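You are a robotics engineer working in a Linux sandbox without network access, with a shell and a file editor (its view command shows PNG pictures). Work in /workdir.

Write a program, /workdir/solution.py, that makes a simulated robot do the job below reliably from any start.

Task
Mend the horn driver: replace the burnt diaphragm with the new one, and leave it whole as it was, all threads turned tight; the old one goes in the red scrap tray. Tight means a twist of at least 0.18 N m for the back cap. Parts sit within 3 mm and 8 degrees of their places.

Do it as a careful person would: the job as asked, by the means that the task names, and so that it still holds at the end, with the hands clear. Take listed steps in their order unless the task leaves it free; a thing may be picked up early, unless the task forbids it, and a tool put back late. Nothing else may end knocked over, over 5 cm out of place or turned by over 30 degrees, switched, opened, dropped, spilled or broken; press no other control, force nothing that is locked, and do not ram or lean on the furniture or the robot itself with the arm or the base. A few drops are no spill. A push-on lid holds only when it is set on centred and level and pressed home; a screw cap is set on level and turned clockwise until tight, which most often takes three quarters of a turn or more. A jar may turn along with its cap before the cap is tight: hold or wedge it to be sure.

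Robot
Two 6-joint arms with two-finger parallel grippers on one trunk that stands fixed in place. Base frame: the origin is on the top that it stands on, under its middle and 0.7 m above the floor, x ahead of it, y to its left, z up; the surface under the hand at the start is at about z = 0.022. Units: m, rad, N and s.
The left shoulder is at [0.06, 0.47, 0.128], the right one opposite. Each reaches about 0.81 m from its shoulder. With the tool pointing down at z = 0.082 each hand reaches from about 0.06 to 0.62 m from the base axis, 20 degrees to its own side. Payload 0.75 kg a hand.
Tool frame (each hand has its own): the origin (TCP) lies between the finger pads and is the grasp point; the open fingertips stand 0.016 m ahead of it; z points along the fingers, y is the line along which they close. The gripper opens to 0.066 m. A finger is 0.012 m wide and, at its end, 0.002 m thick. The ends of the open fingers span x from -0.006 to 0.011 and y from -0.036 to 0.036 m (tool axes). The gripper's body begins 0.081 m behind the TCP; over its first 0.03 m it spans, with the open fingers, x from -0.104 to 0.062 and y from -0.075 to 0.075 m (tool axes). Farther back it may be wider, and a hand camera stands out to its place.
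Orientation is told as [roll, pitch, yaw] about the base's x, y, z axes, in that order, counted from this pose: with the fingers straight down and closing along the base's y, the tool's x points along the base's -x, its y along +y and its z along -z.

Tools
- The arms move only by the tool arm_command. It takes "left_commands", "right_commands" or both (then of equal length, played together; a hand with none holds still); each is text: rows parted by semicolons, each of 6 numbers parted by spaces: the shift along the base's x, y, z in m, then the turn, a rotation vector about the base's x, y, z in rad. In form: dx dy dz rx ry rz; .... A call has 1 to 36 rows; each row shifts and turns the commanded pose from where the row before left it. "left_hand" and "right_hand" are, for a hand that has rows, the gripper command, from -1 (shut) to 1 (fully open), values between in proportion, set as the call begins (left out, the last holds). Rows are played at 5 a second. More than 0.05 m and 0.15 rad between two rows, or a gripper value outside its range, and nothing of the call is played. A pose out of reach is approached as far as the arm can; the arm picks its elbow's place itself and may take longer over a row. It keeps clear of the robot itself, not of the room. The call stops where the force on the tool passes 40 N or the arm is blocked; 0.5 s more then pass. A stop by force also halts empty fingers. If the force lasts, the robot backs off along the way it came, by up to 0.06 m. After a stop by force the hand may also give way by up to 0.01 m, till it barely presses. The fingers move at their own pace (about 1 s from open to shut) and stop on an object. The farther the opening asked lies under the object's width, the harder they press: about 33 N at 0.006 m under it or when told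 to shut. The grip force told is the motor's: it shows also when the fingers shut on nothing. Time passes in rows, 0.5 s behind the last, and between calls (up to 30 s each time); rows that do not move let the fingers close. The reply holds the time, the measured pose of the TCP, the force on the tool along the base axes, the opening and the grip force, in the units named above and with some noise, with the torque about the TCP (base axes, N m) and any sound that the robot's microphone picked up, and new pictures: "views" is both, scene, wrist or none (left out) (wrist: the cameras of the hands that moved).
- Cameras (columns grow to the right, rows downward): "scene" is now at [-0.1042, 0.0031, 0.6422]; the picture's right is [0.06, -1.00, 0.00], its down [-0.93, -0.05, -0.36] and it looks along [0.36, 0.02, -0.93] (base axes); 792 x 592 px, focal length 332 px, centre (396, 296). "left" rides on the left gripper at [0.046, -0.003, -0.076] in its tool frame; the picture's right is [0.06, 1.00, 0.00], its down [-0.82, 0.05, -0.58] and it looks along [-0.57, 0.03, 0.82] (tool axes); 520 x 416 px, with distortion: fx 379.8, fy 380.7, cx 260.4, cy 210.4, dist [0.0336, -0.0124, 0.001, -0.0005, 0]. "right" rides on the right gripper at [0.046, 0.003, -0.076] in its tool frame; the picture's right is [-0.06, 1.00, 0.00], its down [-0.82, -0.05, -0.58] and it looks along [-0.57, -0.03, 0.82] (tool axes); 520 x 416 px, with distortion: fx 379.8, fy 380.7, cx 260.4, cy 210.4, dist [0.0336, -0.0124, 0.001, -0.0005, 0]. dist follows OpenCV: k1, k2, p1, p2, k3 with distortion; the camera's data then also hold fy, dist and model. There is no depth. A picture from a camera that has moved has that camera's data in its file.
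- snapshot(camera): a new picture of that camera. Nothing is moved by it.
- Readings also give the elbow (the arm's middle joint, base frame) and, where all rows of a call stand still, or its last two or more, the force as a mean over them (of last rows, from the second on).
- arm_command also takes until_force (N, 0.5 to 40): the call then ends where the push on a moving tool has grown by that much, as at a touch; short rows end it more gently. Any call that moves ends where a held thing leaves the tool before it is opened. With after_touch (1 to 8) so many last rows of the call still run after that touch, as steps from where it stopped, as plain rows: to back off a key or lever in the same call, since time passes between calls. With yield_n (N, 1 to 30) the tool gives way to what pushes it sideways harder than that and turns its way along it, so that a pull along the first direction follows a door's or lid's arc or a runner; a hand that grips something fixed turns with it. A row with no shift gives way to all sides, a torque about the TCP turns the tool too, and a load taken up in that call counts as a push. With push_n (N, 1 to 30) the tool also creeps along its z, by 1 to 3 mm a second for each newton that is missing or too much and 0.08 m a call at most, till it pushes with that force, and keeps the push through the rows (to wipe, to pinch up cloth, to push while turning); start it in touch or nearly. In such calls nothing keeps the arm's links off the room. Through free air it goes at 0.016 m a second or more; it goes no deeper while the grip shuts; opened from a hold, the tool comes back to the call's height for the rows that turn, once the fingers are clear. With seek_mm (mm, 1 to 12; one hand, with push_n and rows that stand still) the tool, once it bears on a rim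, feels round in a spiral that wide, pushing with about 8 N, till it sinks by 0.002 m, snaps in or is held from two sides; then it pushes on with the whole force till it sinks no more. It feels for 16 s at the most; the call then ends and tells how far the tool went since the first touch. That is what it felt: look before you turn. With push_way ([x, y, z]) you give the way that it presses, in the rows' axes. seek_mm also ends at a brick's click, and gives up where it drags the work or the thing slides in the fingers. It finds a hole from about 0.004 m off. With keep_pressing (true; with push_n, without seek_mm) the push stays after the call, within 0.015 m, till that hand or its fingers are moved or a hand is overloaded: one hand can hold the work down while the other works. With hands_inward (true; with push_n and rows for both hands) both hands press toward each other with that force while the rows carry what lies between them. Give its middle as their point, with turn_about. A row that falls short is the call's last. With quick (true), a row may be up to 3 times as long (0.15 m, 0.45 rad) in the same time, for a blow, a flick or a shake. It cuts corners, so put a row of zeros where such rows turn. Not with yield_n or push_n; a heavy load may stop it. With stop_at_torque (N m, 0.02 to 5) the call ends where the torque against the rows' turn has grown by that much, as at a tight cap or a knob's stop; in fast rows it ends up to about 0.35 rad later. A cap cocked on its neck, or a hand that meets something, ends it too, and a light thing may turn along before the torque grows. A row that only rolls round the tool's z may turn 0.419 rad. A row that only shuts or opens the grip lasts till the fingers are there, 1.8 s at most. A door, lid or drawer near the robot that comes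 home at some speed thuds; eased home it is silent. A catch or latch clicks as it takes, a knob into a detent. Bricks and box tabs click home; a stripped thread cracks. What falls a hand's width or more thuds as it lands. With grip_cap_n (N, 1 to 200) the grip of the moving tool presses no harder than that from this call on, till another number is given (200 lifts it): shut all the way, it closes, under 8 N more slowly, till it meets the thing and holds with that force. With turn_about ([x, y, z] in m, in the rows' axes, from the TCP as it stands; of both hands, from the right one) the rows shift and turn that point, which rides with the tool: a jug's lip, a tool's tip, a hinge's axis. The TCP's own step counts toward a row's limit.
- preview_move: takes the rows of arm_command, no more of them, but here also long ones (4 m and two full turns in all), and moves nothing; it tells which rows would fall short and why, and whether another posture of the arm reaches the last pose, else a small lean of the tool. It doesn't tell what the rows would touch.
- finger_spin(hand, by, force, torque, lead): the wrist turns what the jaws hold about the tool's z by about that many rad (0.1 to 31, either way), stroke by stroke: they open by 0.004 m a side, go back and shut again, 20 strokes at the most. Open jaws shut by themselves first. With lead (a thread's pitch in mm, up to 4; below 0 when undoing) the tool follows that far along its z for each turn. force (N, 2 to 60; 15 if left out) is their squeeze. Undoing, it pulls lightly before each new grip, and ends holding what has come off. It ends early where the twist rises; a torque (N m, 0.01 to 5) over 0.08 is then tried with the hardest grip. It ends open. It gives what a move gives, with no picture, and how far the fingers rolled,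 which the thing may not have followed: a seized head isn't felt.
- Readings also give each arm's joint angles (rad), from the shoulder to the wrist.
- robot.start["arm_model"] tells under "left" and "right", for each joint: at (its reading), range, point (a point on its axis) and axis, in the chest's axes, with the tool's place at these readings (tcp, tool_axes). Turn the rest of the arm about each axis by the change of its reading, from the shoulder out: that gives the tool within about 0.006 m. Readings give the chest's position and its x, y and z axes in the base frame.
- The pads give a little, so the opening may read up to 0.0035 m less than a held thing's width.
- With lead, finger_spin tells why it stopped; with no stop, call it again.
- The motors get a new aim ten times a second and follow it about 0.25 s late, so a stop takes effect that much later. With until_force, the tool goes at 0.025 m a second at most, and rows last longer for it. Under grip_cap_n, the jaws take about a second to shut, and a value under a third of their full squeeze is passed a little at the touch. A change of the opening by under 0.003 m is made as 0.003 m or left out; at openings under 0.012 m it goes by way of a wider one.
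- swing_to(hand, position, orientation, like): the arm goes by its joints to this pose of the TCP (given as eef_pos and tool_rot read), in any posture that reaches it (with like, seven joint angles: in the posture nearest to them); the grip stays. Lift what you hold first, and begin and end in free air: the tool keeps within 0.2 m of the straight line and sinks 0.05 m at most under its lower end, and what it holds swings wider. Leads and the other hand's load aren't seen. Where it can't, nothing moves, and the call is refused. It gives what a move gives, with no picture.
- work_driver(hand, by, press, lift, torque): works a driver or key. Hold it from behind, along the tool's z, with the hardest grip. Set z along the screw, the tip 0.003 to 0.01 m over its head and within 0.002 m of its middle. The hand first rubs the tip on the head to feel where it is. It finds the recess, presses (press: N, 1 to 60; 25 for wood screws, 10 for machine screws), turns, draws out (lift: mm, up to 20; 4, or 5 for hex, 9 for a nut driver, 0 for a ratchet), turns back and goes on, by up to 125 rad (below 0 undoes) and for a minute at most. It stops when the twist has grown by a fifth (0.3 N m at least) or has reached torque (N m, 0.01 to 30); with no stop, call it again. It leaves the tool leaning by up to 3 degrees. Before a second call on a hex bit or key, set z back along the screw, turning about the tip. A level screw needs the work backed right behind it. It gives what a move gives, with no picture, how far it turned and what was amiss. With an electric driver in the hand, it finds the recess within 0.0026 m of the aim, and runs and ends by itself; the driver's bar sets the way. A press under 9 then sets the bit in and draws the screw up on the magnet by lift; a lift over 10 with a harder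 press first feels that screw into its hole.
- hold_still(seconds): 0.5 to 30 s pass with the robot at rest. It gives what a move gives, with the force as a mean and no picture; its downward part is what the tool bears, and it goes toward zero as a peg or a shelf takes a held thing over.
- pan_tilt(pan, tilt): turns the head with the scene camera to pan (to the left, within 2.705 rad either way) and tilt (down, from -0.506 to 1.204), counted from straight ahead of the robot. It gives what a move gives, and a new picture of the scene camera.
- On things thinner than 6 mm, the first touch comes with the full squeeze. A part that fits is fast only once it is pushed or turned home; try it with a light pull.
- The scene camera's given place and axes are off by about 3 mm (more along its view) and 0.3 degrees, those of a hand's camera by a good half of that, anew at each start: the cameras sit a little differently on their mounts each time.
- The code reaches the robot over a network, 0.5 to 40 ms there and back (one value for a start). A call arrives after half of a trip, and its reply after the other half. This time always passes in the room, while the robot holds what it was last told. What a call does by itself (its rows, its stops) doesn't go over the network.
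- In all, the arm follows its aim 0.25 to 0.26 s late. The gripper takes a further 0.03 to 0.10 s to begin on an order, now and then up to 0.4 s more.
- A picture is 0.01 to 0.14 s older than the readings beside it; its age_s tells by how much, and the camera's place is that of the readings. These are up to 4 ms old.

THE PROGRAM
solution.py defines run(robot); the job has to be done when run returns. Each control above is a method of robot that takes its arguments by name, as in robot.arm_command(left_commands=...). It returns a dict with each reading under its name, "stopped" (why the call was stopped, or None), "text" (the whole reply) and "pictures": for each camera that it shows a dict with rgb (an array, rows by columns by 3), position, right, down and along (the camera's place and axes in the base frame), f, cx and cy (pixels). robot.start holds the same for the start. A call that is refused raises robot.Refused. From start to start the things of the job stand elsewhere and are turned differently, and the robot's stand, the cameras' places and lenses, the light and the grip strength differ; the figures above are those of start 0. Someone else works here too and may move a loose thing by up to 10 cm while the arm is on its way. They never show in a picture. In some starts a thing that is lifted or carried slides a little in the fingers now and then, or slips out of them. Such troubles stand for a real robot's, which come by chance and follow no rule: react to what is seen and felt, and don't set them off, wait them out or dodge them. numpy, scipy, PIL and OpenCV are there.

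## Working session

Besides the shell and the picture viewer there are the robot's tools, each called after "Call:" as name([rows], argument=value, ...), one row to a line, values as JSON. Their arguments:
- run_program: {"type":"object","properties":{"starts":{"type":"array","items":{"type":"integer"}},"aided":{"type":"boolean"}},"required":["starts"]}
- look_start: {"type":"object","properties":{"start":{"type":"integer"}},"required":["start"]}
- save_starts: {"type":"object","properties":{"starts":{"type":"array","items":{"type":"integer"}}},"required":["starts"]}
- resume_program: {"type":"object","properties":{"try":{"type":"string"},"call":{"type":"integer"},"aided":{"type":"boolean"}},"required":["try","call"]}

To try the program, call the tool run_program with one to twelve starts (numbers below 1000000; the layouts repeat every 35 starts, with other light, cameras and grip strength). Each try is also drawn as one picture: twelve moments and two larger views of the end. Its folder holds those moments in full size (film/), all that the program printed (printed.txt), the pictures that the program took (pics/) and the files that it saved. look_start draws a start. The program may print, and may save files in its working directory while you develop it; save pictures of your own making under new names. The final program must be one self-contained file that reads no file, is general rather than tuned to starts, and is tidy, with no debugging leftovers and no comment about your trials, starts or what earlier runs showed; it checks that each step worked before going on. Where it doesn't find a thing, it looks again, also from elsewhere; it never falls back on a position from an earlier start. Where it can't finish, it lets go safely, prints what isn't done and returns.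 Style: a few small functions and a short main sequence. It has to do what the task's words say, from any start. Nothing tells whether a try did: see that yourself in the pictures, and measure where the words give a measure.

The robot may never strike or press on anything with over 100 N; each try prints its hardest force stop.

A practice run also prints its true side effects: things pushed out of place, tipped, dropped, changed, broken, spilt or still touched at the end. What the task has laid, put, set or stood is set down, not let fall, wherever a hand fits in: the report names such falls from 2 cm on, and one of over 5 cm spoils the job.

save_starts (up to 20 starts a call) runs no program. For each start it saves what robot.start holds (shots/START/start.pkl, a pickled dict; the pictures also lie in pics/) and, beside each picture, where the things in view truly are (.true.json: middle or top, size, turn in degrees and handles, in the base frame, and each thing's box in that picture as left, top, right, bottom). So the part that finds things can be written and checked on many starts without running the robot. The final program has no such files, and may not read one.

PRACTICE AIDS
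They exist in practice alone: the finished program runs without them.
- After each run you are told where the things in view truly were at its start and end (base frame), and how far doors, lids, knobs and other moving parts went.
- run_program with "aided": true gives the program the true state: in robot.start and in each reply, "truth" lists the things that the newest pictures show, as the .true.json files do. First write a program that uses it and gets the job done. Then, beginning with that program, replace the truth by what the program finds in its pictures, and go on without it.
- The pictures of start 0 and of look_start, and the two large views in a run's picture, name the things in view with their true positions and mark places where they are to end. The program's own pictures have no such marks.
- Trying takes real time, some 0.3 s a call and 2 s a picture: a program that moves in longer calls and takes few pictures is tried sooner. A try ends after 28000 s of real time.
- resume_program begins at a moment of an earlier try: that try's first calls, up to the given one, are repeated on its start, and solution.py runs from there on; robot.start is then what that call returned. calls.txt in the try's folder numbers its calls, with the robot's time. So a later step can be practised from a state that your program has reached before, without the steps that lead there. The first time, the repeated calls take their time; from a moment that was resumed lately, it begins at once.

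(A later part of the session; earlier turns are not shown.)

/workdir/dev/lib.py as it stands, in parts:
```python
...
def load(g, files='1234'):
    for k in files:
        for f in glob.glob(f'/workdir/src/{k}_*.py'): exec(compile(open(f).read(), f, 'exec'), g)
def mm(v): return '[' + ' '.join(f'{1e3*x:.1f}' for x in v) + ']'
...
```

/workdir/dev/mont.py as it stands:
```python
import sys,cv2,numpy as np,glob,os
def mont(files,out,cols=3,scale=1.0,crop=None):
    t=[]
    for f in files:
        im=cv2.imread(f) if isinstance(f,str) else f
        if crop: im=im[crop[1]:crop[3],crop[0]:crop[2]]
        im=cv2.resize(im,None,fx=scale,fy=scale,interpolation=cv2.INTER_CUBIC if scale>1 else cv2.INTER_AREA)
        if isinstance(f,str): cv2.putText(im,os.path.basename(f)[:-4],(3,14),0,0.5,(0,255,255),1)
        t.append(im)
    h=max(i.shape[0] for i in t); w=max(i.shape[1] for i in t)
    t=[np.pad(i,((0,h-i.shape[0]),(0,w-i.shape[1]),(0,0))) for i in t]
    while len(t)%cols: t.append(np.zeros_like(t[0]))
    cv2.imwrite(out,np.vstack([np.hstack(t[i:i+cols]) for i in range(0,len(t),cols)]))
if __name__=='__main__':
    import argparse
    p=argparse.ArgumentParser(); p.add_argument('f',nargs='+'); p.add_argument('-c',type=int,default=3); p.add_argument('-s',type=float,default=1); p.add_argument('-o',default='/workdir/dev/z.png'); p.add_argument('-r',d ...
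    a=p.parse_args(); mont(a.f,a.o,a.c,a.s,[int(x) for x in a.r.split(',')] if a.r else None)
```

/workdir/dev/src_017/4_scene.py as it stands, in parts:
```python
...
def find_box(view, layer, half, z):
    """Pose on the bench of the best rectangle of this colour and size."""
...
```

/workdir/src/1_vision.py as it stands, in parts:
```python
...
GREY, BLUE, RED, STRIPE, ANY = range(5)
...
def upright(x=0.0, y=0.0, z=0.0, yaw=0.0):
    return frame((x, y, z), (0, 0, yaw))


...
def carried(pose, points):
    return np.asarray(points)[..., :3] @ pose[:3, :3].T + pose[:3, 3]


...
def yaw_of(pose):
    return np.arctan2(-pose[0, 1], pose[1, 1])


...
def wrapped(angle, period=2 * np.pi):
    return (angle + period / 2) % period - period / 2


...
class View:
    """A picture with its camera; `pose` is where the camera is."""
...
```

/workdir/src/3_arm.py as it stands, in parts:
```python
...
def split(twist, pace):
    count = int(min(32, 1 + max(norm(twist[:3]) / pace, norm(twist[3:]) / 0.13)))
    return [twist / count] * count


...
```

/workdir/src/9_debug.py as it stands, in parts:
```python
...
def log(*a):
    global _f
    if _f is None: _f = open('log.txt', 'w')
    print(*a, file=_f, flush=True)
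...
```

```bash
cd /workdir; cat src/9_debug.py dev/lib.py dev/sub.py dev/f.sh dev/t1.py dev/build.sh
```

```text
# ================================================================ debugging harness (not part of the final program)
import pickle as _pk, time as _time
np.set_printoptions(suppress=True, linewidth=220, precision=4)
_S = dict(n=0, k=0, t=0, view=None, im=None, rec=[], truth={})
_f = None
def log(*a):
    global _f
    if _f is None: _f = open('log.txt', 'w')
    print(*a, file=_f, flush=True)
def mm(v): return '[' + ' '.join(f'{1e3*x:.1f}' for x in v) + ']'
def ps(T): return mm(T[:3, 3]) + ' tilt' + mm(T[:2, 2] * np.sign(T[2, 2])) + f' yaw {yaw_of(T):.3f}'
class _Robot:
    def __init__(s, r): s.r = r; s.start = r.start; s.Refused = r.Refused
    def __getattr__(s, name):
        def call(**kw):
            o = getattr(s.r, name)(**kw); _S['n'] += 1; _S['t'] = o.get('clock', _S['t'])
            _S['rec'].append((_S['n'], name, kw, {k: v for k, v in o.items() if k not in ('pictures', 'truth')}))
            extra = [t for t in o['text'].split('\n') if not t.startswith(('left_', 'right_', 'chest', 'head pan', 'clock', 'left joints', 'right joints', 'truth'))]
            if name == 'arm_command':
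                h = 'left' if 'left_commands' in kw else 'right'
                rows = np.array([r.split() for r in kw[h + '_commands'].split(';')], float); z = (Rotation.from_euler('xyz', o[h + '_tool_rot']).as_matrix() @ DOWN[:3, :3])[:2, 2]
                log(f"{_S['n']} {_S['t']:.0f}s {h[0]} d{mm(rows.sum(0))}", *[f'{k[-4:]}={v:.2f}' for k, v in kw.items() if 'commands' not in k], '->', mm(o[h + '_eef_pos']), mm(-z), o[h + '_tool_rot'][2],
                    'F', *o[h + '_contact_force'], 'Mz', o[h + '_moment'][2], 'w', o[h + '_gripper_width'], o[h + '_grip_force'], o['stopped'] or '', *extra)
            elif name != 'snapshot': log(_S['n'], name, kw, o['stopped'], *extra)
            if isinstance(o.get('truth'), list):
                for t in o['truth']:
                    if any(k in t['name'] for k in ('diaphragm', 'back cap', 'clamp', 'magnet')):
                        v = (t.get('centre'), t.get('yaw'), t.get('tilt'))
                        if _S['truth'].get(t['name']) != v: _S['truth'][t['name']] = v; log('      T', t['name'], *v)
            return o
        return call
_view_init = View.__init__
def _vi(self, picture):
    _view_init(self, picture); self.pic = picture; self.n = _S['n']; self.raw = picture['rgb']; self.drawn = [None]
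View.__init__ = _vi
_fit = fit
def fit(view, edges, pose, slack, reaches=(8, 5, 3, 2)):
    out, q = _fit(view, edges, pose, slack, reaches)
    if view.drawn[0] is None: view.drawn[0] = np.ascontiguousarray((255 * (view.raw[:, :, ::-1] / 255) ** .7).astype(np.uint8))
    at = edge_pixels(view, edges, out)[0]; hid = sample(view.hidden, at, 1) > 0
    for u, h in zip(np.round(at).astype(int), hid):
        if not h and 0 <= u[0] < view.drawn[0].shape[1] and 0 <= u[1] < view.drawn[0].shape[0]: view.drawn[0][u[1], u[0]] = (0, 255, 0)
    cv2.imwrite(f'fit{view.n:03d}.png', view.drawn[0])
    return out, q
_fp, _fd = fit_part, fit_driver
def fit_part(view, part, pose, *a, **k):
    out, q = _fp(view, part, pose, *a, **k); log(f'   {view.n} see {part.name}{part.tilt or ""} q {q:.2f}', ps(out), 'moved', mm(gap(out, pose)[:3]))
    _pk.dump((part.name + str(part.tilt or ''), view.pic, view.pose, np.packbits(view.hidden), pose, a, k, out, q), open(f'see{view.n:03d}_{part.name[:3]}.pkl', 'wb')); return out, q
def fit_driver(view, pose, *a, **k):
    out, q = _fd(view, pose, *a, **k); log(f'   {view.n} see driver q {q:.2f}', ps(out), 'moved', mm(gap(out, pose)[:3]))
    _pk.dump(('driver', view.pic, view.pose, np.packbits(view.hidden), pose, a, k, out, q), open(f'see{view.n:03d}_dri.pkl', 'wb')); return out, q
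def _trace(cls, name):
    f = getattr(cls, name)
    def g(self, *a, **k):
        log('##', name, *[(x.name + f' {x.tilt:.2f}' * (x.tilt > 0) if hasattr(x, 'name') else None) or (mm(x[:3, 3]) if np.ndim(x) == 2 else x) for x in a])
        return f(self, *a, **k)
    setattr(cls, name, g)
if 'Job' in globals():
    for _n in ('survey', 'unscrew', 'pick', 'set_aside', 'scrap', 'seat', 'screw_on', 'free_hand', 'find', 'sightings', 'tighten_stroke', 'turn_up', 'regain'):
        if hasattr(Job, _n): _trace(Job, _n)
_settle = Arm.settle
def _st(self, goal, tries=6):
    _settle(self, goal, tries); log('   miss', mm(gap(goal, self.pose)), 'at', mm(self.pose[:3, 3]))
Arm.settle = _st
_survey = Job.survey
def _su(self):
    try: _survey(self)
    finally:
        if self.overview is not None: _pk.dump(self.overview.pic, open(f"scene{_S['n']:03d}.pkl", 'wb'))
Job.survey = _su
_run = run
def run(robot):
    try: _run(_Robot(robot))
    finally: _pk.dump((robot.start['arm_model'], _S['rec']), open('rec.pkl', 'wb'))
import pickle, glob, numpy as np, cv2, sys, os
sys.path.insert(0,'/workdir/dev')
from mont import mont
np.set_printoptions(suppress=True, linewidth=220, precision=4)
def load(g, files='1234'):
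    for k in files:
        for f in glob.glob(f'/workdir/src/{k}_*.py'): exec(compile(open(f).read(), f, 'exec'), g)
def mm(v): return '[' + ' '.join(f'{1e3*x:.1f}' for x in v) + ']'
def see(g, f):
    name,pic,pose,hid,prior,a,k,out,q = pickle.load(open(f,'rb'))
    v = g['View'](pic); v.pose = pose; v.hidden = np.unpackbits(hid)[:v.hidden.size].reshape(v.hidden.shape); v.raw=pic['rgb']
    return name,v,prior,a,k,out,q
def ortho(g, v, pose, z, half=0.03, px=0.0001):
    r=np.arange(-half,half,px); X,Y=np.meshgrid(r,-r)
    P=g['carried'](pose,np.dstack([X,Y,np.full(X.shape,z)]))
    uv=v.pixels(P).astype(np.float32)
    return cv2.remap(v.raw[:,:,::-1],uv[...,0],uv[...,1],cv2.INTER_CUBIC)
def grid(im, half=0.03, px=0.0001, step=0.005):
    im=im.copy(); o=im.copy()
    for t in np.arange(-half,half,step):
        k=int(round((t+half)/px)); cv2.line(o,(k,0),(k,im.shape[0]),(0,255,0),1); cv2.line(o,(0,k),(im.shape[1],k),(0,255,0),1)
    return cv2.addWeighted(im,0.8,o,0.2,0)
V,T,A,S,J,D=[f'/workdir/src/{n}' for n in ('1_vision.py','2_things.py','3_arm.py','4_scene.py','5_job.py','9_debug.py')]
def sub(f, a, b):
    s=open(f).read(); assert s.count(a)==1, (f,a,s.count(a))
    open(f,'w').write(s.replace(a,b))
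def cut(f, a, z, b):
    s=open(f).read(); i=s.index(a); j=s.index(z,i+1)
    open(f,'w').write(s[:i]+b+s[j:])
#!/bin/sh
sed -E 's/ d\[([-0-9.]+ [-0-9.]+ [-0-9.]+) [-0-9.]+ [-0-9.]+ / d[\1 /; s/; the commanded.*//' | cut -c1-${1:-170}
from lib import *
import json
load(globals())
ims=[]
for f in sorted(glob.glob('/workdir/runs/017_start*/scene00*.pkl')):
    s=int(f.split('start')[1].split('/')[0])
    v=View(pickle.load(open(f,'rb')))
    t=[t for t in json.load(open(f'/workdir/shots/{s}/pics/000_scene.true.json'))['things'] if t['name']=='scrap'][0]
    a=find_box(v,RED,(0.055,0.055),0.025)
    b,q=fit(v,TRAY_RIM,a,[0.005,0.005,0,0,0,0.1],(3,2))
    e=lambda p:(mm(p[:2,3]-t['top'][:2]),round(wrapped(yaw_of(p)-np.radians(t['yaw']),np.pi/2),3))
    print(s,t['top'],t['yaw'],*e(a),*e(b),round(q,2))
    if len(ims)<6:
        P=np.dstack([plan_of(v,v.rgb[...,k],0) for k in (2,1,0)]); P=(np.clip(P*0.5,0,1)**.7*255).astype(np.uint8)
        P[~bare_wood(v)]=P[~bare_wood(v)]*0.6+np.array([100,0,100])
        ims.append(cv2.resize(P[::-1,::-1],None,fx=2,fy=2))
mont(ims,'/workdir/dev/z.png',2,1)
cd /workdir; cat src/[1-5]_*.py src/9_debug.py > solution.py; python -c "import solution"
```

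```bash
cd /workdir; sed -i 's/017_start\*/018_start*/' dev/t1.py; cd dev; python t1.py; ls /workdir/runs/018_start6 | head -30; for s in 13 15 7 21 22 23 24; do echo == $s; grep -E 'Mz' /workdir/runs/018_start$s/log.txt | awk '{for(i=1;i<=NF;i++) if($i=="Mz") print $(i+1)}' | tail -22 | tr '\n' ' '; echo; done
```

```text
13 [0.066, -0.225, 0.004] -105.0 [-4.0 1.0] -0.03 [-3.0 1.2] -0.008 0.83
15 [0.127, -0.22, 0.004] -123.0 [3.0 0.0] -0.016 [4.0 -0.4] 0.001 0.92
21 [0.151, -0.271, 0.004] -64.0 [-1.0 7.0] -0.004 [-0.2 5.6] 0.002 0.75
22 [0.091, -0.223, 0.004] -63.0 [-7.0 1.0] -0.021 [-6.6 -0.9] -0.005 0.75
23 [0.11, -0.265, 0.004] -83.0 [4.0 1.0] -0.043 [3.7 -0.6] -0.016 0.61
24 [0.147, -0.235, 0.004] -82.0 [5.0 3.0] 0.01 [5.3 2.3] 0.004 0.64
6 [0.126, -0.244, 0.004] -99.0 [2.0 4.0] 0.015 [3.3 3.4] 0.01 0.74
7 [0.074, -0.237, 0.004] -107.0 [0.0 1.0] 0.005 [1.2 1.6] 0.002 0.94
calls.txt
film
film.png
fit006.png
fit012.png
fit016.png
fit025.png
fit031.png
fit037.png
fit048.png
fit054.png
fit058.png
fit064.png
fit072.png
fit077.png
fit084.png
fit090.png
fit094.png
fit098.png
fit106.png
fit111.png
fit118.png
fit120.png
fit124.png
fit128.png
fit136.png
fit141.png
fit151.png
fit154.png
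fit161.png
== 13
0.02 0.01 0.04 0.0 -0.01 0.01 0.06 0.02 0.01 0.05 0.05 0.08 0.13 0.12 0.29 0.42 0.26 0.03 -0.01 0.02 0.0 0.03 
== 15
0.07 0.06 0.04 0.02 0.06 0.05 0.07 -0.01 0.08 0.04 0.07 0.08 0.11 0.24 0.34 0.45 0.43 0.05 0.0 -0.03 0.04 0.0 
== 7
-0.01 -0.01 0.04 0.06 0.06 0.08 0.0 0.02 0.06 0.07 0.08 0.08 0.16 0.23 0.35 0.47 0.36 -0.02 0.0 0.05 0.02 -0.06 
== 21
0.05 0.01 0.03 0.05 0.04 0.02 0.05 0.01 0.06 0.02 0.06 0.08 0.11 0.23 0.31 0.43 0.42 0.01 0.02 0.01 -0.02 0.01 
== 22
0.03 0.04 0.05 0.05 0.01 0.03 -0.01 0.03 0.06 -0.02 0.01 0.07 0.07 0.12 0.28 0.44 0.45 0.05 0.03 -0.02 -0.01 -0.01 
== 23
0.0 0.03 0.0 0.06 0.01 0.05 0.03 0.04 0.03 0.01 0.05 0.05 0.16 0.11 0.34 0.5 0.48 -0.01 -0.01 0.0 0.02 0.0 
== 24
0.06 0.02 0.06 0.02 0.06 0.0 0.04 0.08 0.08 0.07 0.07 0.07 0.13 0.15 0.28 0.34 0.29 0.01 -0.01 0.0 -0.02 -0.04 
```

View /workdir/dev/z.png

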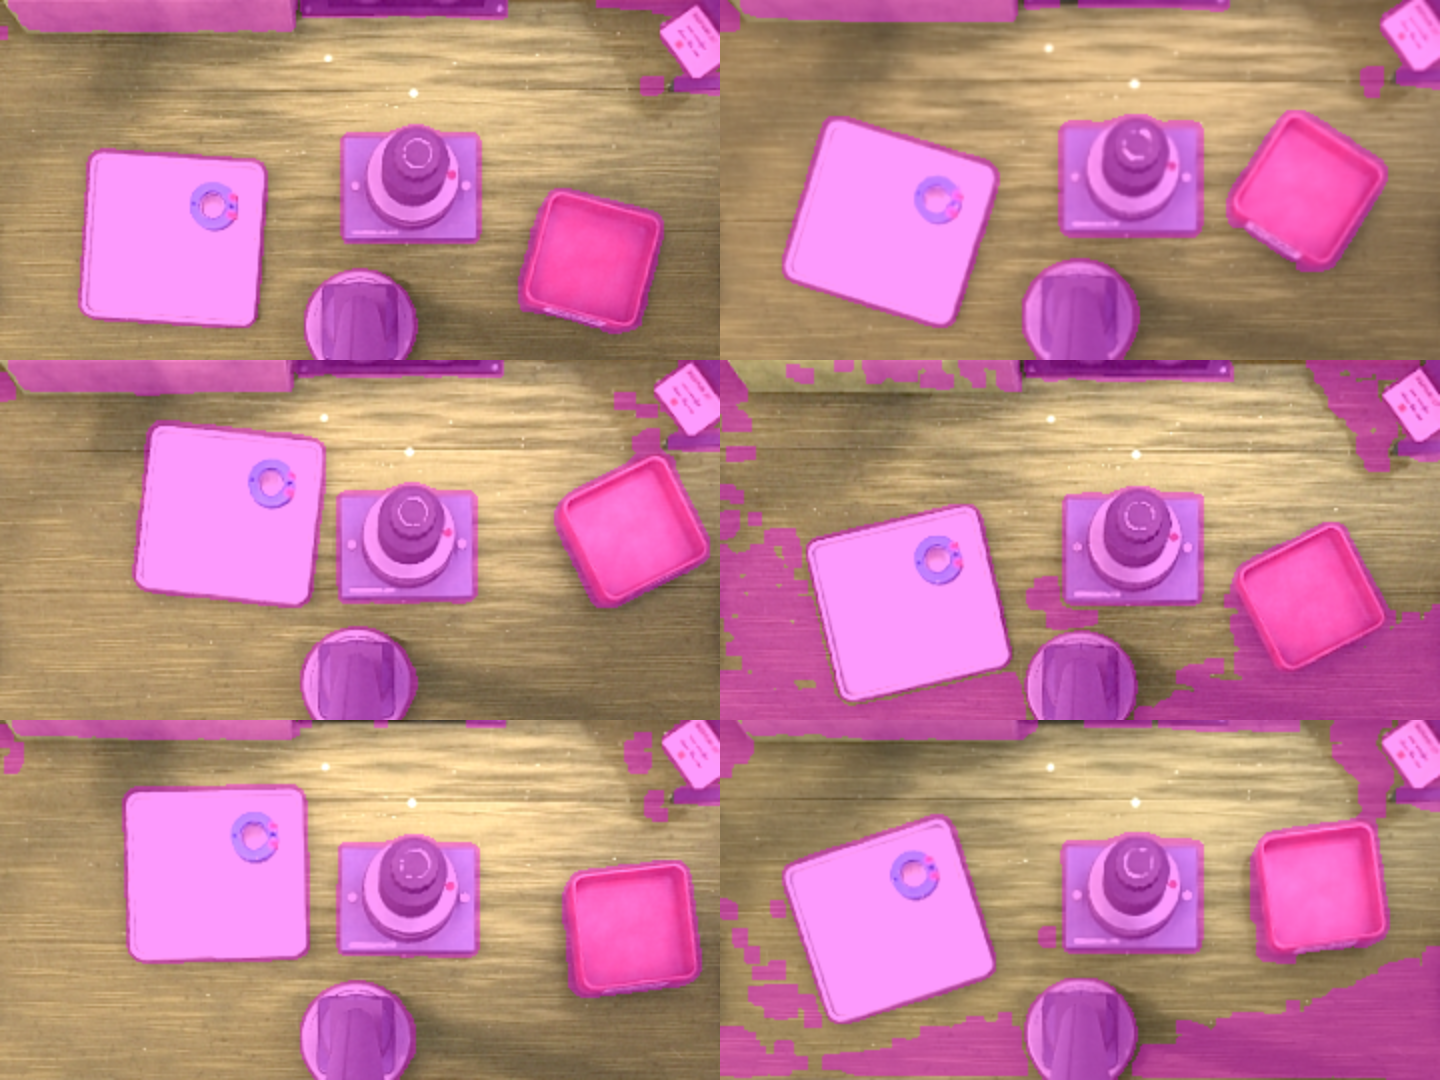

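View /workdir/start0/pics/000_scene.png

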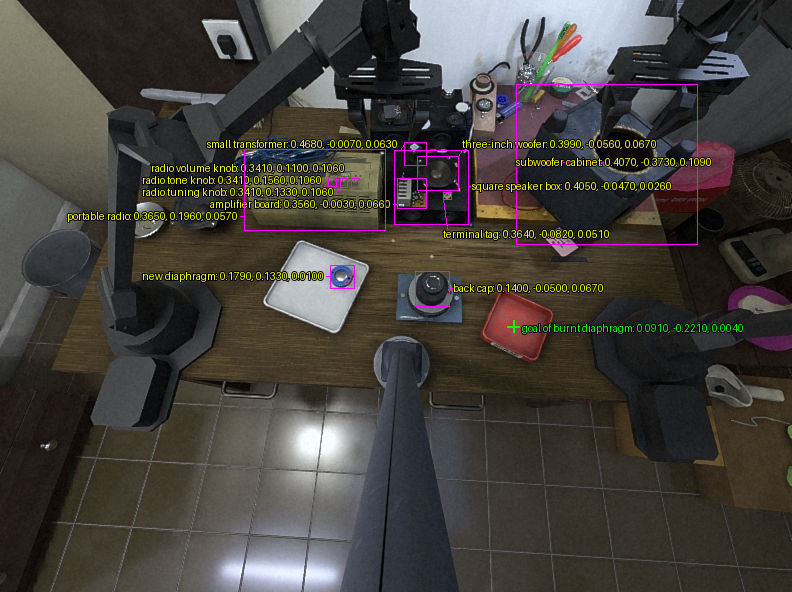

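```bash
cd /workdir; python - <<'E'
import json,collections,numpy as np
d=collections.defaultdict(list)
for s in range(35):
    for t in json.load(open(f'shots/{s}/pics/000_scene.true.json'))['things']:
        d[t['name']].append((*(t.get('centre') or t.get('top')),t.get('yaw',0),*(list(t.get('size') or [])+[0,0,0])[:3]))
np.set_printoptions(suppress=True,linewidth=200,precision=3)
for k,v in d.items():
    v=np.array(v,float); print(k,len(v),v.min(0),v.max(0))
E
grep -n -E '^##|!!|T clamp' runs/018_start23/log.txt | head -60
```

```text
new diaphragm 35 [   0.1      0.083    0.01  -120.       0.045    0.045    0.01 ] [  0.204   0.194   0.01  -54.      0.045   0.045   0.01 ]
back cap 35 [  0.14   -0.05    0.067 -90.      0.06    0.06    0.045] [  0.14    0.      0.067 -90.      0.06    0.06    0.045]
scrap 35 [   0.058   -0.271    0.004 -128.       0.104    0.104    0.   ] [  0.158  -0.138   0.004 -57.      0.104   0.104   0.   ]
radio volume knob 28 [0.341 0.11  0.106 0.    0.    0.    0.   ] [0.341 0.16  0.106 0.    0.    0.    0.   ]
radio tuning knob 29 [0.341 0.133 0.106 0.    0.    0.    0.   ] [0.341 0.183 0.106 0.    0.    0.    0.   ]
radio tone knob 30 [0.341 0.156 0.106 0.    0.    0.    0.   ] [0.341 0.206 0.106 0.    0.    0.    0.   ]
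amplifier board 28 [  0.356  -0.003   0.066 -90.      0.066   0.053   0.032] [  0.356   0.047   0.066 -90.      0.066   0.053   0.032]
blue amplifier lead 28 [0.401 0.009 0.054 0.    0.    0.    0.   ] [0.401 0.059 0.054 0.    0.    0.    0.   ]
three-inch woofer 29 [  0.399  -0.056   0.067 -78.      0.083   0.083   0.034] [  0.399  -0.006   0.067 -78.      0.083   0.083   0.034]
subwoofer cabinet 29 [  0.407  -0.373   0.109 -54.      0.172   0.211   0.173] [  0.407  -0.323   0.109 -54.      0.172   0.211   0.173]
small transformer 24 [   0.468   -0.007    0.063 -132.       0.042    0.03     0.026] [   0.468    0.043    0.063 -132.       0.042    0.03     0.026]
terminal tag 28 [  0.364  -0.082   0.051 -40.      0.019   0.014   0.001] [  0.364  -0.032   0.051 -40.      0.019   0.014   0.001]
square speaker box 23 [  0.405  -0.047   0.026 -90.      0.156   0.16    0.048] [  0.405   0.003   0.026 -90.      0.156   0.16    0.048]
short cream wire 17 [  0.409  -0.099   0.051 -90.      0.02    0.07    0.003] [  0.409  -0.049   0.051 -90.      0.02    0.07    0.003]
red crocodile clip 13 [  0.482  -0.046   0.053 118.      0.022   0.007   0.006] [  0.482  -0.046   0.053 118.      0.022   0.007   0.006]
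portable radio 17 [  0.365   0.196   0.057 -90.      0.277   0.131   0.113] [  0.365   0.246   0.057 -90.      0.277   0.131   0.113]
radio mode slider 15 [0.34  0.195 0.104 0.    0.    0.    0.   ] [0.34  0.245 0.104 0.    0.    0.    0.   ]
new four-inch woofer 7 [  0.31    0.45    0.024 -90.      0.115   0.115   0.048] [  0.31    0.45    0.024 -90.      0.115   0.115   0.048]
insulating tape 7 [  0.43    0.52    0.01  -90.      0.062   0.062   0.019] [  0.43    0.52    0.01  -90.      0.062   0.062   0.019]
sanding block 7 [0.45  0.605 0.015 0.    0.11  0.062 0.03 ] [0.45  0.605 0.015 0.    0.11  0.062 0.03 ]
screw dish 6 [  0.29    0.585   0.01  -90.      0.092   0.09    0.019] [  0.29    0.585   0.01  -90.      0.092   0.09    0.019]
blue cable hank 9 [  0.433   0.256   0.062 -90.      0.227   0.185   0.123] [  0.433   0.306   0.062 -90.      0.227   0.185   0.123]
hand brush 7 [  0.615   0.522   0.039 -90.      0.284   0.036   0.078] [  0.615   0.522   0.039 -90.      0.284   0.036   0.078]
radio cord 7 [0.585 0.384 0.013 0.    0.    0.    0.   ] [0.585 0.384 0.013 0.    0.    0.    0.   ]
black speaker wire 15 [ 0.409 -0.242  0.024  0.     0.     0.     0.   ] [ 0.409 -0.192  0.024  0.     0.     0.     0.   ]
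red speaker wire 15 [ 0.409 -0.246  0.024  0.     0.     0.     0.   ] [ 0.409 -0.196  0.024  0.     0.     0.     0.   ]
radio plug 2 [  0.726   0.45    0.12  -90.      0.034   0.036   0.043] [  0.726   0.45    0.12  -90.      0.034   0.036   0.043]
horn driver magnet 8 [  0.14   -0.05    0.036 -90.      0.13    0.1     0.071] [  0.14   -0.05    0.036 -90.      0.13    0.1     0.071]
pink repair ticket 13 [ 0.29  -0.338  0.001  0.     0.     0.     0.   ] [ 0.29  -0.338  0.001  0.     0.     0.     0.   ]
black rubber strip 8 [  0.248  -0.349   0.002 -89.      0.079   0.014   0.003] [  0.248  -0.349   0.002 -89.      0.079   0.014   0.003]
white crocodile clip 4 [  0.483  -0.071   0.053 -82.      0.022   0.007   0.006] [  0.483  -0.021   0.053 -82.      0.022   0.007   0.006]
black flat screwdriver 2 [  0.483  -0.526   0.029 -83.      0.016   0.014   0.145] [  0.483  -0.526   0.029 -83.      0.016   0.014   0.145]
1:## free_hand
5:## survey
14:## set_aside back cap
15:## pick back cap
16:## unscrew
120:!! TROUBLE stopped in row 8 (right hand): the held thing left the tool; the commanded pose is now the measured one
121:## free_hand
123:## survey
129:## regain back cap
137:## find back cap
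138:## sightings back cap [146.4 -46.7 86.4]
145:## set_aside back cap
146:## pick back cap
192:      T clamp ring [0.14, -0.05, 0.069] -90.0 0
202:## set_aside clamp ring
203:## pick clamp ring
233:      T clamp ring [0.14, -0.051, 0.074] -90.0 1
235:      T clamp ring [0.14, -0.051, 0.091] -90.0 1
238:      T clamp ring [0.247, -0.011, 0.005] -138.0 0
239:!! TROUBLE stopped in row 8 (right hand): the held thing left the tool; the commanded pose is now the measured one
240:## free_hand
242:## survey
248:## regain clamp ring
256:## find clamp ring
257:## sightings clamp ring [261.3 -7.3 90.7]
265:## set_aside clamp ring
266:## pick clamp ring
277:      T clamp ring [0.276, -0.019, 0.005] -144.0 0
281:!! TROUBLE the clamp ring is not where it should be
282:## free_hand
284:## survey
290:## regain clamp ring
296:## find clamp ring
297:## sightings clamp ring [251.1 -9.6 -0.3]
305:## set_aside clamp ring
306:## pick clamp ring
335:      T clamp ring [0.28, -0.018, 0.005] -142.0 0
337:      T clamp ring [0.294, -0.029, 0.02] -144.0 2
340:      T clamp ring [0.308, -0.033, 0.095] -146.0 2
342:      T clamp ring [0.263, -0.011, 0.091] -143.0 0
344:      T clamp ring [0.263, -0.011, 0.09] -143.0 0
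346:      T clamp ring [0.262, -0.01, 0.062] -144.0 1
349:      T clamp ring [0.261, -0.01, 0.035] -143.0 0
351:      T clamp ring [0.261, -0.01, 0.036] -143.0 0
355:      T clamp ring [0.261, -0.011, 0.005] -143.0 0
360:## scrap burnt diaphragm
361:## pick burnt diaphragm
410:## seat new diaphragm
411:## pick new diaphragm
494:## seat clamp ring
495:## pick clamp ring
521:      T clamp ring [0.26, -0.011, 0.005] -143.0 0
523:      T clamp ring [0.261, -0.01, 0.031] -143.0 0
526:      T clamp ring [0.261, -0.007, 0.109] -143.0 0
528:      T clamp ring [0.139, -0.049, 0.108] -90.0 1
530:      T clamp ring [0.139, -0.05, 0.108] -90.0 1
532:      T clamp ring [0.14, -0.048, 0.105] -90.0 0
534:      T clamp ring [0.139, -0.05, 0.105] -90.0 0
536:      T clamp ring [0.139, -0.048, 0.105] -90.0 0
541:      T clamp ring [0.141, -0.052, 0.079] -90.0 1
```

```bash
cd /workdir; sed -n 265,345p runs/018_start23/log.txt | sh dev/f.sh 190
```

```text
## set_aside clamp ring
## pick clamp ring
172 258s r d[-34.8 30.8 -2.7 151.1] -> [243.1 -7.1 154.6] [-22.8 -6.5] 2.33 F -2.6 -6.4 -1.9 Mz -0.01 w 0.066 0.0 
173 258s r d[0.5 -1.4 6.2 -2.9] -> [243.3 -7.0 155.5] [-21.4 -7.9] 2.33 F -2.4 -4.8 -1.7 Mz 0.02 w 0.066 0.0 
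174 260s r d[1.5 2.1 -65.9 -0.8] -> [245.8 -4.3 98.8] [-31.9 -34.6] 2.332 F 0.0 0.8 1.9 Mz 0.01 w 0.066 0.1 
175 260s r d[0.2 1.5 9.8 0.9] -> [245.9 -4.4 98.2] [-31.9 -31.8] 2.332 F 0.8 -1.0 -0.9 Mz 0.01 w 0.066 0.1 
176 262s r d[-1.1 -0.5 -18.6 2.1] -> [245.3 -4.9 80.0] [-23.8 -18.5] 2.332 F 1.5 3.0 0.5 Mz -0.01 w 0.066 0.1 
177 264s r d[-0.5 0.2 0.0 1.0] -> [245.1 -5.0 80.0] [-23.7 -18.6] 2.334 F 1.3 3.2 0.1 Mz 0.02 w 0.066 0.1 
178 265s r d[-0.3 0.1 0.0 0.7] -> [244.6 -4.6 80.1] [-23.7 -18.6] 2.334 F 0.7 2.7 -0.4 Mz -0.04 w 0.066 0.1 
   miss [0.2 -0.3 -0.5 -6.0 -1.3 -4.7] at [250.5 -8.7 77.5]
   179 see clamp ring q 1.00 [251.1 -9.6 -0.3] tilt[-0.7 4.2] yaw -0.829 moved [-1.2 1.3 0.7]
180 268s r d[-1.0 1.0 -39.8 4.2] -> [243.4 -5.1 40.2] [-21.5 -13.8] 2.339 F 2.3 4.1 0.4 Mz -0.02 w 0.066 0.0 
      T clamp ring [0.276, -0.019, 0.005] -144.0 0
181 269s r d[0.1 1.3 0.0 -5.2] -> [243.6 -3.7 40.1] [-24.5 -20.6] 2.332 F 0.4 1.2 -0.5 Mz -0.01 w 0.066 0.0 
   miss [-0.1 0.0 0.3 -8.0 -0.5 1.2] at [249.5 -7.8 37.5]
   182 see clamp ring q 0.08 [253.6 -10.0 -2.6] tilt[-30.6 -0.1] yaw 0.333 moved [2.5 -0.4 -2.3]
!! TROUBLE the clamp ring is not where it should be
## free_hand
183 271s r d[0.0 0.0 0.0 0.0] hand=1.00 -> [243.6 -3.7 40.2] [-24.5 -20.6] 2.332 F 0.9 1.3 -0.3 Mz 0.03 w 0.066 0.0 
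## survey
184 276s r d[0.0 0.0 112.5 -3.7] -> [244.7 0.9 151.8] [-25.3 -18.4] 2.328 F 1.9 4.8 0.6 Mz -0.01 w 0.066 0.1 
185 279s r d[-80.6 -256.8 110.9 -736.4] -> [165.2 -253.1 271.7] [-43.6 -15.1] 1.597 F 2.3 2.4 2.8 Mz 0.01 w 0.066 0.2 
186 280s r d[0.9 3.8 -2.0 3.3] -> [165.0 -253.3 271.5] [-41.6 -15.0] 1.595 F -0.4 -0.1 -0.1 Mz 0.01 w 0.066 0.0 
187 pan_tilt {'pan': 0.0, 'tilt': 1.2} None
scene driver [144.8 -48.2 0.0] tilt[0.0 0.0] yaw -0.004 0.94921875
## regain clamp ring
188 285s r d[-26.1 209.2 -103.9 -201.5] -> [139.0 -48.6 162.9] [-26.3 0.5] 1.398 F -0.7 -3.7 -1.5 Mz 0.04 w 0.066 0.0 
189 286s r d[0.7 -2.8 5.1 -0.9] -> [139.5 -48.1 162.8] [-28.1 2.1] 1.391 F 0.3 2.7 1.0 Mz -0.02 w 0.066 0.0 
190 287s r d[-0.6 4.0 4.7 2.9] -> [139.1 -44.1 168.2] [-30.9 -13.8] 1.395 F 0.6 2.5 0.5 Mz 0.0 w 0.066 0.1 
   miss [-0.2 -0.0 -0.6 -1.0 5.7 -1.8] at [145.0 -48.2 165.6]
   191 see driver q 0.90 [144.9 -48.5 0.2] tilt[2.2 2.5] yaw -0.005 moved [0.1 -0.3 0.2]
## find clamp ring
## sightings clamp ring [251.1 -9.6 -0.3]
192 290s r d[129.4 5.9 -5.4 802.3] -> [267.6 -39.5 166.4] [0.2 -12.2] 2.194 F -2.9 -6.1 -0.6 Mz 0.01 w 0.066 0.0 
193 290s r d[-1.6 -0.7 5.8 0.9] -> [267.9 -39.0 167.0] [0.2 -12.2] 2.196 F 1.6 1.9 0.1 Mz 0.0 w 0.066 0.0 
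194 292s r d[0.6 0.8 -14.2 1.3] -> [267.4 -37.3 152.9] [-17.6 -16.6] 2.201 F 1.1 1.1 -1.0 Mz -0.01 w 0.066 0.0 
195 293s r d[1.3 -0.6 0.0 -2.9] -> [269.0 -38.3 153.0] [-17.7 -16.5] 2.199 F 2.4 5.6 0.9 Mz 0.0 w 0.066 0.1 
196 295s r d[-0.4 0.2 0.0 1.0] -> [268.5 -38.2 153.0] [-17.7 -16.5] 2.199 F 1.1 3.6 1.1 Mz -0.03 w 0.066 0.0 
   miss [0.0 -0.0 -0.2 -6.6 -5.3 -1.4] at [273.9 -42.4 150.2]
   197 see clamp ring q 1.00 [281.3 -19.1 -1.5] tilt[5.6 1.7] yaw -0.949 moved [30.2 -9.5 -3.5]
## set_aside clamp ring
## pick clamp ring
198 296s r d[6.0 25.4 -0.2 13.8] -> [273.9 -15.3 156.9] [-30.5 -17.7] 2.211 F -2.8 -6.0 -2.7 Mz 0.01 w 0.066 0.1 
199 297s r d[0.2 -1.3 6.2 -2.9] -> [274.1 -15.4 158.8] [-29.4 -15.7] 2.212 F -1.6 -4.3 -1.6 Mz 0.02 w 0.066 0.1 
200 298s r d[0.4 2.6 -69.5 0.7] -> [273.7 -14.1 99.1] [-37.8 -34.6] 2.215 F 0.1 0.7 2.1 Mz 0.03 w 0.066 0.0 
201 299s r d[0.9 1.2 9.8 1.1] -> [273.5 -14.9 98.4] [-35.4 -27.7] 2.213 F -1.3 -1.4 -0.6 Mz 0.03 w 0.066 0.1 
202 300s r d[1.0 2.1 -19.1 0.4] -> [274.7 -12.2 78.4] [-23.4 -3.7] 2.212 F -1.6 -2.8 -1.1 Mz 0.0 w 0.066 0.0 
   miss [-0.2 -0.6 0.9 6.3 0.2 0.7] at [280.1 -16.4 75.6]
   203 see clamp ring q 1.00 [280.3 -18.1 -1.2] tilt[0.1 4.4] yaw -0.944 moved [-1.0 1.0 0.4]
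204 304s r d[-1.3 0.4 -38.8 4.7] -> [273.3 -8.9 39.9] [-27.5 -18.4] 2.22 F 1.8 3.9 -0.2 Mz 0.01 w 0.066 0.1 
205 305s r d[0.2 -2.9 -0.1 -2.8] -> [272.6 -12.4 38.3] [-22.2 -5.5] 2.218 F 0.1 0.1 -1.5 Mz 0.01 w 0.066 0.0 
206 306s r d[0.9 0.7 1.0 -1.0] -> [273.6 -12.5 38.8] [-23.8 -6.6] 2.213 F -0.2 0.1 -1.2 Mz 0.02 w 0.066 0.2 
   miss [-0.2 0.7 0.8 3.5 0.7 4.2] at [279.0 -16.7 36.0]
   207 see clamp ring q 1.00 [279.7 -17.1 -1.1] tilt[-1.9 8.3] yaw -0.939 moved [-0.6 0.9 0.1]
208 308s r d[-0.7 1.6 -19.0 9.1] -> [270.3 -10.8 24.7] [-25.7 -17.4] 2.23 F -1.3 -1.6 -0.3 Mz -0.03 w 0.066 0.1 
209 310s r d[2.6 -0.1 -5.0 -4.7] -> [269.1 -9.1 22.4] [-19.4 -12.5] 2.23 F -4.0 -3.7 1.3 Mz 0.02 w 0.0657 0.0 
210 311s r d[3.7 -1.9 -2.6 -8.1] -> [269.0 -8.1 21.6] [-20.4 -19.5] 2.227 F -3.7 -1.6 5.7 Mz -0.08 w 0.0651 0.0 
211 312s r d[3.7 -3.1 -1.2 -4.0] -> [268.8 -8.0 21.1] [-20.6 -22.3] 2.23 F -6.6 -1.8 5.6 Mz 0.05 w 0.0651 0.0 
212 314s r d[4.0 -3.1 -1.0 -9.6] -> [268.6 -8.2 20.5] [-19.7 -21.9] 2.239 F -5.1 1.2 6.9 Mz 0.07 w 0.0653 0.1 
213 316s r d[4.2 -2.8 -0.7 -15.6] -> [268.5 -8.5 20.5] [-19.6 -21.9] 2.241 F -8.6 -2.0 4.3 Mz 0.2 w 0.0655 0.0 
   miss [4.4 -2.4 -0.8 -11.9 -3.1 -18.5] at [273.9 -12.7 17.7]
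   214 see clamp ring q 0.99 [279.3 -17.5 -1.1] tilt[-2.1 3.8] yaw -0.940 moved [-0.4 -0.4 -0.1]
215 317s r d[3.9 -2.8 -0.8 -18.5] -> [268.6 -8.6 20.5] [-18.2 -22.1] 2.243 F -8.6 0.0 4.7 Mz 0.33 w 0.0655 0.0 
216 318s r d[3.8 -2.7 -0.8 -20.3] -> [268.6 -8.5 20.3] [-19.2 -24.1] 2.241 F -8.6 3.2 6.5 Mz 0.35 w 0.0654 0.1 
217 320s r d[3.8 -2.9 -0.0 -18.3] -> [268.6 -10.8 20.7] [-8.4 -15.3] 2.229 F -8.8 3.4 4.2 Mz 0.36 w 0.0653 0.0 
218 321s r d[3.8 -0.5 0.0 -7.7] -> [271.1 -10.3 20.8] [-23.5 -15.3] 2.218 F -11.2 1.3 8.1 Mz 0.3 w 0.0647 0.1 
219 322s r d[1.2 -1.2 -0.5 3.8] -> [271.4 -10.0 20.7] [-26.0 -17.0] 2.215 F -8.9 2.8 9.7 Mz 0.16 w 0.0647 0.1 
220 324s r d[1.0 -1.4 -0.8 6.8] -> [271.5 -10.1 20.6] [-27.5 -18.3] 2.217 F -12.4 -0.2 8.7 Mz 0.24 w 0.0647 0.1 
   miss [1.0 -1.2 -0.9 -8.1 4.6 4.6] at [276.9 -14.3 17.8]
221 326s r d[0.0 0.0 0.0 0.0] hand=-0.09 -> [280.3 -14.5 19.7] [-33.5 -13.5] 2.204 F -8.9 -1.2 8.2 Mz 0.2 w 0.0449 33.5 
      T clamp ring [0.28, -0.018, 0.005] -142.0 0
222 328s r d[0.2 -0.1 30.0 -1.9] -> [294.9 -26.3 35.9] [-19.1 16.1] 2.159 F -3.3 2.6 -1.9 Mz 0.02 w 0.0449 33.0 
      T clamp ring [0.294, -0.029, 0.02] -144.0 2
   223 see clamp ring q 1.00 [297.8 -27.9 14.2] tilt[10.9 31.7] yaw -0.943 moved [4.1 1.6 -0.9]
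224 332s r d[0.0 0.0 74.7 -4.3] -> [308.9 -30.5 110.1] [-27.5 21.8] 2.122 F 3.7 6.8 0.1 Mz -0.01 w 0.0449 32.8 
      T clamp ring [0.308, -0.033, 0.095] -146.0 2
225 333s r d[-48.0 23.5 0.5 53.2] -> [263.8 -8.3 106.5] [-30.7 -6.5] 2.173 F 3.3 7.8 -0.7 Mz 0.05 w 0.0449 33.3 
      T clamp ring [0.263, -0.011, 0.091] -143.0 0
226 334s r d[1.5 0.1 -2.4 -0.8] -> [263.8 -8.2 106.1] [-31.8 -8.5] 2.173 F 2.5 7.2 -0.1 Mz -0.02 w 0.0449 32.9 
      T clamp ring [0.263, -0.011, 0.09] -143.0 0
227 335s r d[-2.9 1.2 -44.5 1.9] -> [262.7 -7.7 77.9] [-43.4 -35.6] 2.169 F 0.5 -0.3 2.2 Mz 0.0 w 0.0449 32.5 
```

```bash
cd /workdir/dev; cat > u1.py <<'E'
from lib import *
import re
# lag (commanded - measured) summed over each settle
out=[]
for f in sorted(glob.glob('/workdir/runs/01[78]_start*/log.txt')):
    last={}; lag=np.zeros(3); n=0; worst=0; seq=[]
    for line in open(f):
        m=re.match(r'(\d+) \d+s ([lr]) d\[([^\]]*)\].*?-> \[([^\]]*)\]',line)
        if m:
            d=np.array(m[3].split(),float); p=np.array(m[4].split(),float)
            if m[2] in last: seq.append((int(m[1]),d,d[:3]-(p-last[m[2]]),'hand=' in line))
            last[m[2]]=p
        elif line.startswith('   miss'):
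            k=len(seq)
            while k>0 and np.linalg.norm(seq[k-1][1][:3])<45 and np.linalg.norm(seq[k-1][1][3:])<100 and not seq[k-1][3] and len(seq)-k<6: k-=1
            if k<len(seq):
                c=np.cumsum([s[2] for s in seq[k:]],0); out.append((np.linalg.norm(c,axis=1).max(),f.split('/')[-2],seq[k][0],len(seq)-k,c[-1]))
            seq=[]
        elif 'see' in line or line.startswith('##'): seq=[]
out.sort(key=lambda o:-o[0])
print(len(out))
for o in out[:25]: print(o)
print(np.percentile([o[0] for o in out],[50,90,99]))
E
python u1.py
cat > u2.py <<'E'
from lib import *
import json
load(globals())
for s in range(0,35):
    st=pickle.load(open(f'/workdir/shots/{s}/start.pkl','rb'))
    v=View(st['pictures']['scene'])
    t=[t for t in json.load(open(f'/workdir/shots/{s}/pics/000_scene.true.json'))['things'] if t['name']=='new diaphragm'][0]
    a=find_box(v,GREY,(0.085,0.085),0.013)
    yaw=np.radians(t['yaw']+90); e=wrapped(yaw_of(a)-yaw,np.pi/2)
    print(s,mm(a[:2,3]),round(e,2),mm(carried(inv(upright(*a[:2,3],0,yaw)),t['centre'])[:2]),end=' | ' if s%2==0 else '\n')
E
python u2.py
```

```text
1973
(np.float64(28.56151256498859), '018_start23', 208, 6, array([ 22.6, -13.4, -11.2]))
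(np.float64(18.763794925334295), '018_start6', 221, 3, array([16.6,  8.6, -1.6]))
(np.float64(18.315840139070882), '018_start23', 226, 5, array([ 1.1,  1.6, -7.7]))
(np.float64(17.811793845651817), '018_start23', 215, 6, array([14.5, -9.9, -3. ]))
(np.float64(16.505150711217393), '017_start15', 398, 5, array([-0.8,  1.6, -5.8]))
(np.float64(15.087743370033825), '017_start15', 271, 4, array([ 6.8,  1.1, 12.8]))
(np.float64(14.261135999632009), '017_start20', 205, 3, array([ 2.1,  2.4, 13.9]))
(np.float64(13.822807240209924), '017_start17', 121, 4, array([ -2.1,  -2.1, -13.5]))
(np.float64(13.394401815684041), '017_start14', 113, 4, array([-0.2,  3.7, 12.6]))
(np.float64(13.342413574762258), '017_start17', 876, 6, array([-0.7,  3. ,  9.6]))
(np.float64(13.311649033834984), '017_start16', 106, 4, array([ 1.2,  2.8, 11.4]))
(np.float64(13.225354437594484), '017_start4', 215, 4, array([ 2.3,  2.1, 12.6]))
(np.float64(12.766753698571932), '017_start17', 1402, 4, array([ -0.7,  -1.1, -12.7]))
(np.float64(12.729886095327007), '018_start6', 102, 4, array([ 0.5,  1.8, 12. ]))
(np.float64(12.592458060283535), '018_start13', 240, 4, array([ 1.5,  1.6, 12.4]))
(np.float64(12.37133784196357), '017_start20', 880, 5, array([ 0.4,  0.5, -2.4]))
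(np.float64(12.357993364620325), '017_start12', 817, 4, array([0.9, 1.1, 9.9]))
(np.float64(12.351922927220677), '017_start17', 1479, 4, array([ 0.9,  3.4, 10.5]))
(np.float64(12.070625501605104), '017_start17', 1495, 4, array([ 0.3, -1.3,  4. ]))
(np.float64(12.068554180182476), '018_start13', 146, 4, array([ 1.6,  4.7, 11. ]))
(np.float64(12.01790331131017), '017_start18', 227, 4, array([ 1.1,  2. , 10.5]))
(np.float64(11.940268003692378), '017_start18', 1181, 4, array([-4.2,  1.9, 10.9]))
(np.float64(11.896638180595385), '018_start6', 190, 4, array([ 2.9,  1.2, 10.5]))
(np.float64(11.854956769216837), '018_start13', 129, 5, array([-1.5,  0.4, -3.4]))
(np.float64(11.743083070471728), '018_start15', 96, 5, array([-1.1,  1.5, -5. ]))
[ 3.1448  8.6074 12.0321]
0 [158.0 182.0] -0.04 [35.8 -39.5] | 1 [130.0 180.0] -0.03 [33.7 -42.1]
2 [148.0 162.0] 0.02 [37.3 -38.1] | 3 [90.0 180.0] -0.03 [31.7 -38.1]
4 [110.0 180.0] 0.01 [37.6 -40.8] | 5 [140.0 166.0] -0.0 [35.2 -35.8]
6 [156.0 170.0] 0.01 [31.9 -38.8] | 7 [138.0 178.0] -0.03 [28.4 -32.8]
8 [104.0 226.0] -0.01 [35.0 -44.4] | 9 [122.0 180.0] -0.01 [34.3 -38.9]
10 [98.0 218.0] -0.02 [37.9 -38.2] | 11 [132.0 182.0] -0.03 [26.9 -40.0]
12 [110.0 192.0] 0.03 [32.4 -42.6] | 13 [86.0 184.0] -0.0 [39.7 -37.3]
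14 [80.0 200.0] -0.03 [34.6 -40.4] | 15 [104.0 186.0] 0.01 [28.7 -39.3]
16 [170.0 140.0] -0.02 [29.6 -35.7] | 17 [90.0 238.0] 0.02 [34.8 -42.3]
18 [146.0 192.0] -0.02 [33.0 -39.3] | 19 [66.0 166.0] 0.03 [38.5 -41.2]
20 [134.0 198.0] 0.05 [36.0 -37.3] | 21 [172.0 126.0] -0.02 [37.0 -38.8]
22 [84.0 168.0] 0.0 [37.8 -36.4] | 23 [170.0 140.0] -0.02 [30.3 -41.5]
24 [126.0 184.0] -0.01 [28.4 -29.2] | 25 [118.0 202.0] -0.02 [38.3 -42.1]
26 [110.0 196.0] 0.0 [37.9 -41.6] | 27 [72.0 174.0] 0.01 [42.5 -37.4]
28 [90.0 194.0] 0.01 [39.3 -32.9] | 29 [146.0 230.0] -0.04 [32.4 -43.0]
30 [152.0 174.0] 0.0 [34.5 -41.8] | 31 [136.0 178.0] -0.02 [32.5 -43.5]
32 [120.0 178.0] -0.04 [39.6 -42.3] | 33 [130.0 162.0] -0.04 [33.4 -40.9]
34 [136.0 188.0] 0.01 [29.6 -39.3] | 
```

```bash
cd /workdir/dev; cat > u1.py <<'E'
from lib import *
import re
out=[];fin=[]
for f in sorted(glob.glob('/workdir/runs/01[678]_start*/log.txt')):
    seq=[]
    for line in open(f):
        m=re.match(r'(\d+) \d+s ([lr]) d\[([^\]]*)\].*?-> \[([^\]]*)\]',line)
        if m: seq.append((int(m[1]),np.array(m[3].split(),float)))
        elif line.startswith('   miss'):
            miss=np.array(line.split('[')[1].split(']')[0].split(),float)
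            if seq: fin.append((round(np.linalg.norm(miss[:3]),1),f.split('/')[-2],seq[-1][0],len(seq),miss))
            if 3<len(seq)<=6 and all(np.linalg.norm(s[1][:3])<45 and np.linalg.norm(s[1][3:])<100 for s in seq):
                out.append((round(max(np.linalg.norm(s[1][:3]) for s in seq[3:]),1),f.split('/')[-2],seq[0][0],len(seq)))
            seq=[]
        elif 'see' in line or line.startswith('##'): seq=[]
out.sort(key=lambda o:-o[0]); fin.sort(key=lambda o:-o[0])
print(len(out),len(fin))
for o in out[:14]: print(o)
for o in fin[:14]: print(o)
E
python u1.py
```

```text
808 2362
(np.float64(19.6), '017_start18', 899, 6)
(np.float64(19.5), '017_start15', 1604, 5)
(np.float64(18.6), '017_start12', 1449, 5)
(np.float64(18.4), '017_start7', 751, 5)
(np.float64(18.0), '017_start19', 803, 5)
(np.float64(8.6), '017_start14', 237, 4)
(np.float64(5.2), '018_start23', 208, 6)
(np.float64(5.1), '017_start18', 198, 6)
(np.float64(4.6), '017_start15', 221, 5)
(np.float64(4.6), '017_start17', 938, 6)
(np.float64(4.4), '018_start22', 235, 5)
(np.float64(4.3), '016_start10', 18, 6)
(np.float64(4.2), '016_start10', 221, 5)
(np.float64(4.2), '017_start14', 1142, 5)
(np.float64(8.3), '017_start17', 124, 7, array([ -1.6,  -2.2,  -7.8, -10.4,   5.7,   3. ]))
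(np.float64(5.9), '018_start22', 239, 5, array([  1.8,   2.6,   5. ,  17.7, -14.4,  -1.1]))
(np.float64(5.1), '018_start23', 213, 6, array([  4.4,  -2.4,  -0.8, -11.9,  -3.1, -18.5]))
(np.float64(4.3), '017_start17', 404, 6, array([ 0.6, -2.3, -3.6, -2.5, -1.5,  3.2]))
(np.float64(3.9), '017_start15', 690, 3, array([ 1.3,  1.7,  3.3,  9.3, -2.7,  2.4]))
(np.float64(3.8), '018_start7', 214, 5, array([ 0.1,  0.6, -3.8,  1.9,  7.4, -5.7]))
(np.float64(3.7), '017_start19', 518, 3, array([-0.3,  0.7,  3.6, 12.4, -6.2, -2.7]))
(np.float64(3.7), '018_start13', 149, 7, array([ 1.4,  2.8,  1.9,  7.2, -0.5,  2.8]))
(np.float64(3.6), '017_start14', 235, 10, array([  0. ,  -2.5,  -2.6, -15.4,   3.9,   4.3]))
(np.float64(3.6), '017_start17', 1002, 6, array([-1. ,  2.9,  1.9,  1.7,  2.2, -1.5]))
(np.float64(3.5), '017_start14', 1389, 4, array([  1.5,  -2.7,  -1.6, -20.1,   2.7,  -2.2]))
(np.float64(3.5), '017_start17', 507, 6, array([ -0.2,  -2.4,  -2.5, -22.5,   0.5,   0.2]))
(np.float64(3.5), '017_start17', 943, 6, array([ 0.1,  2.5,  2.5,  9.4, -2.4,  0.2]))
(np.float64(3.5), '017_start7', 1583, 4, array([ -0. ,  -1.7,  -3.1, -23.9,   2.4,  -2.3]))
```

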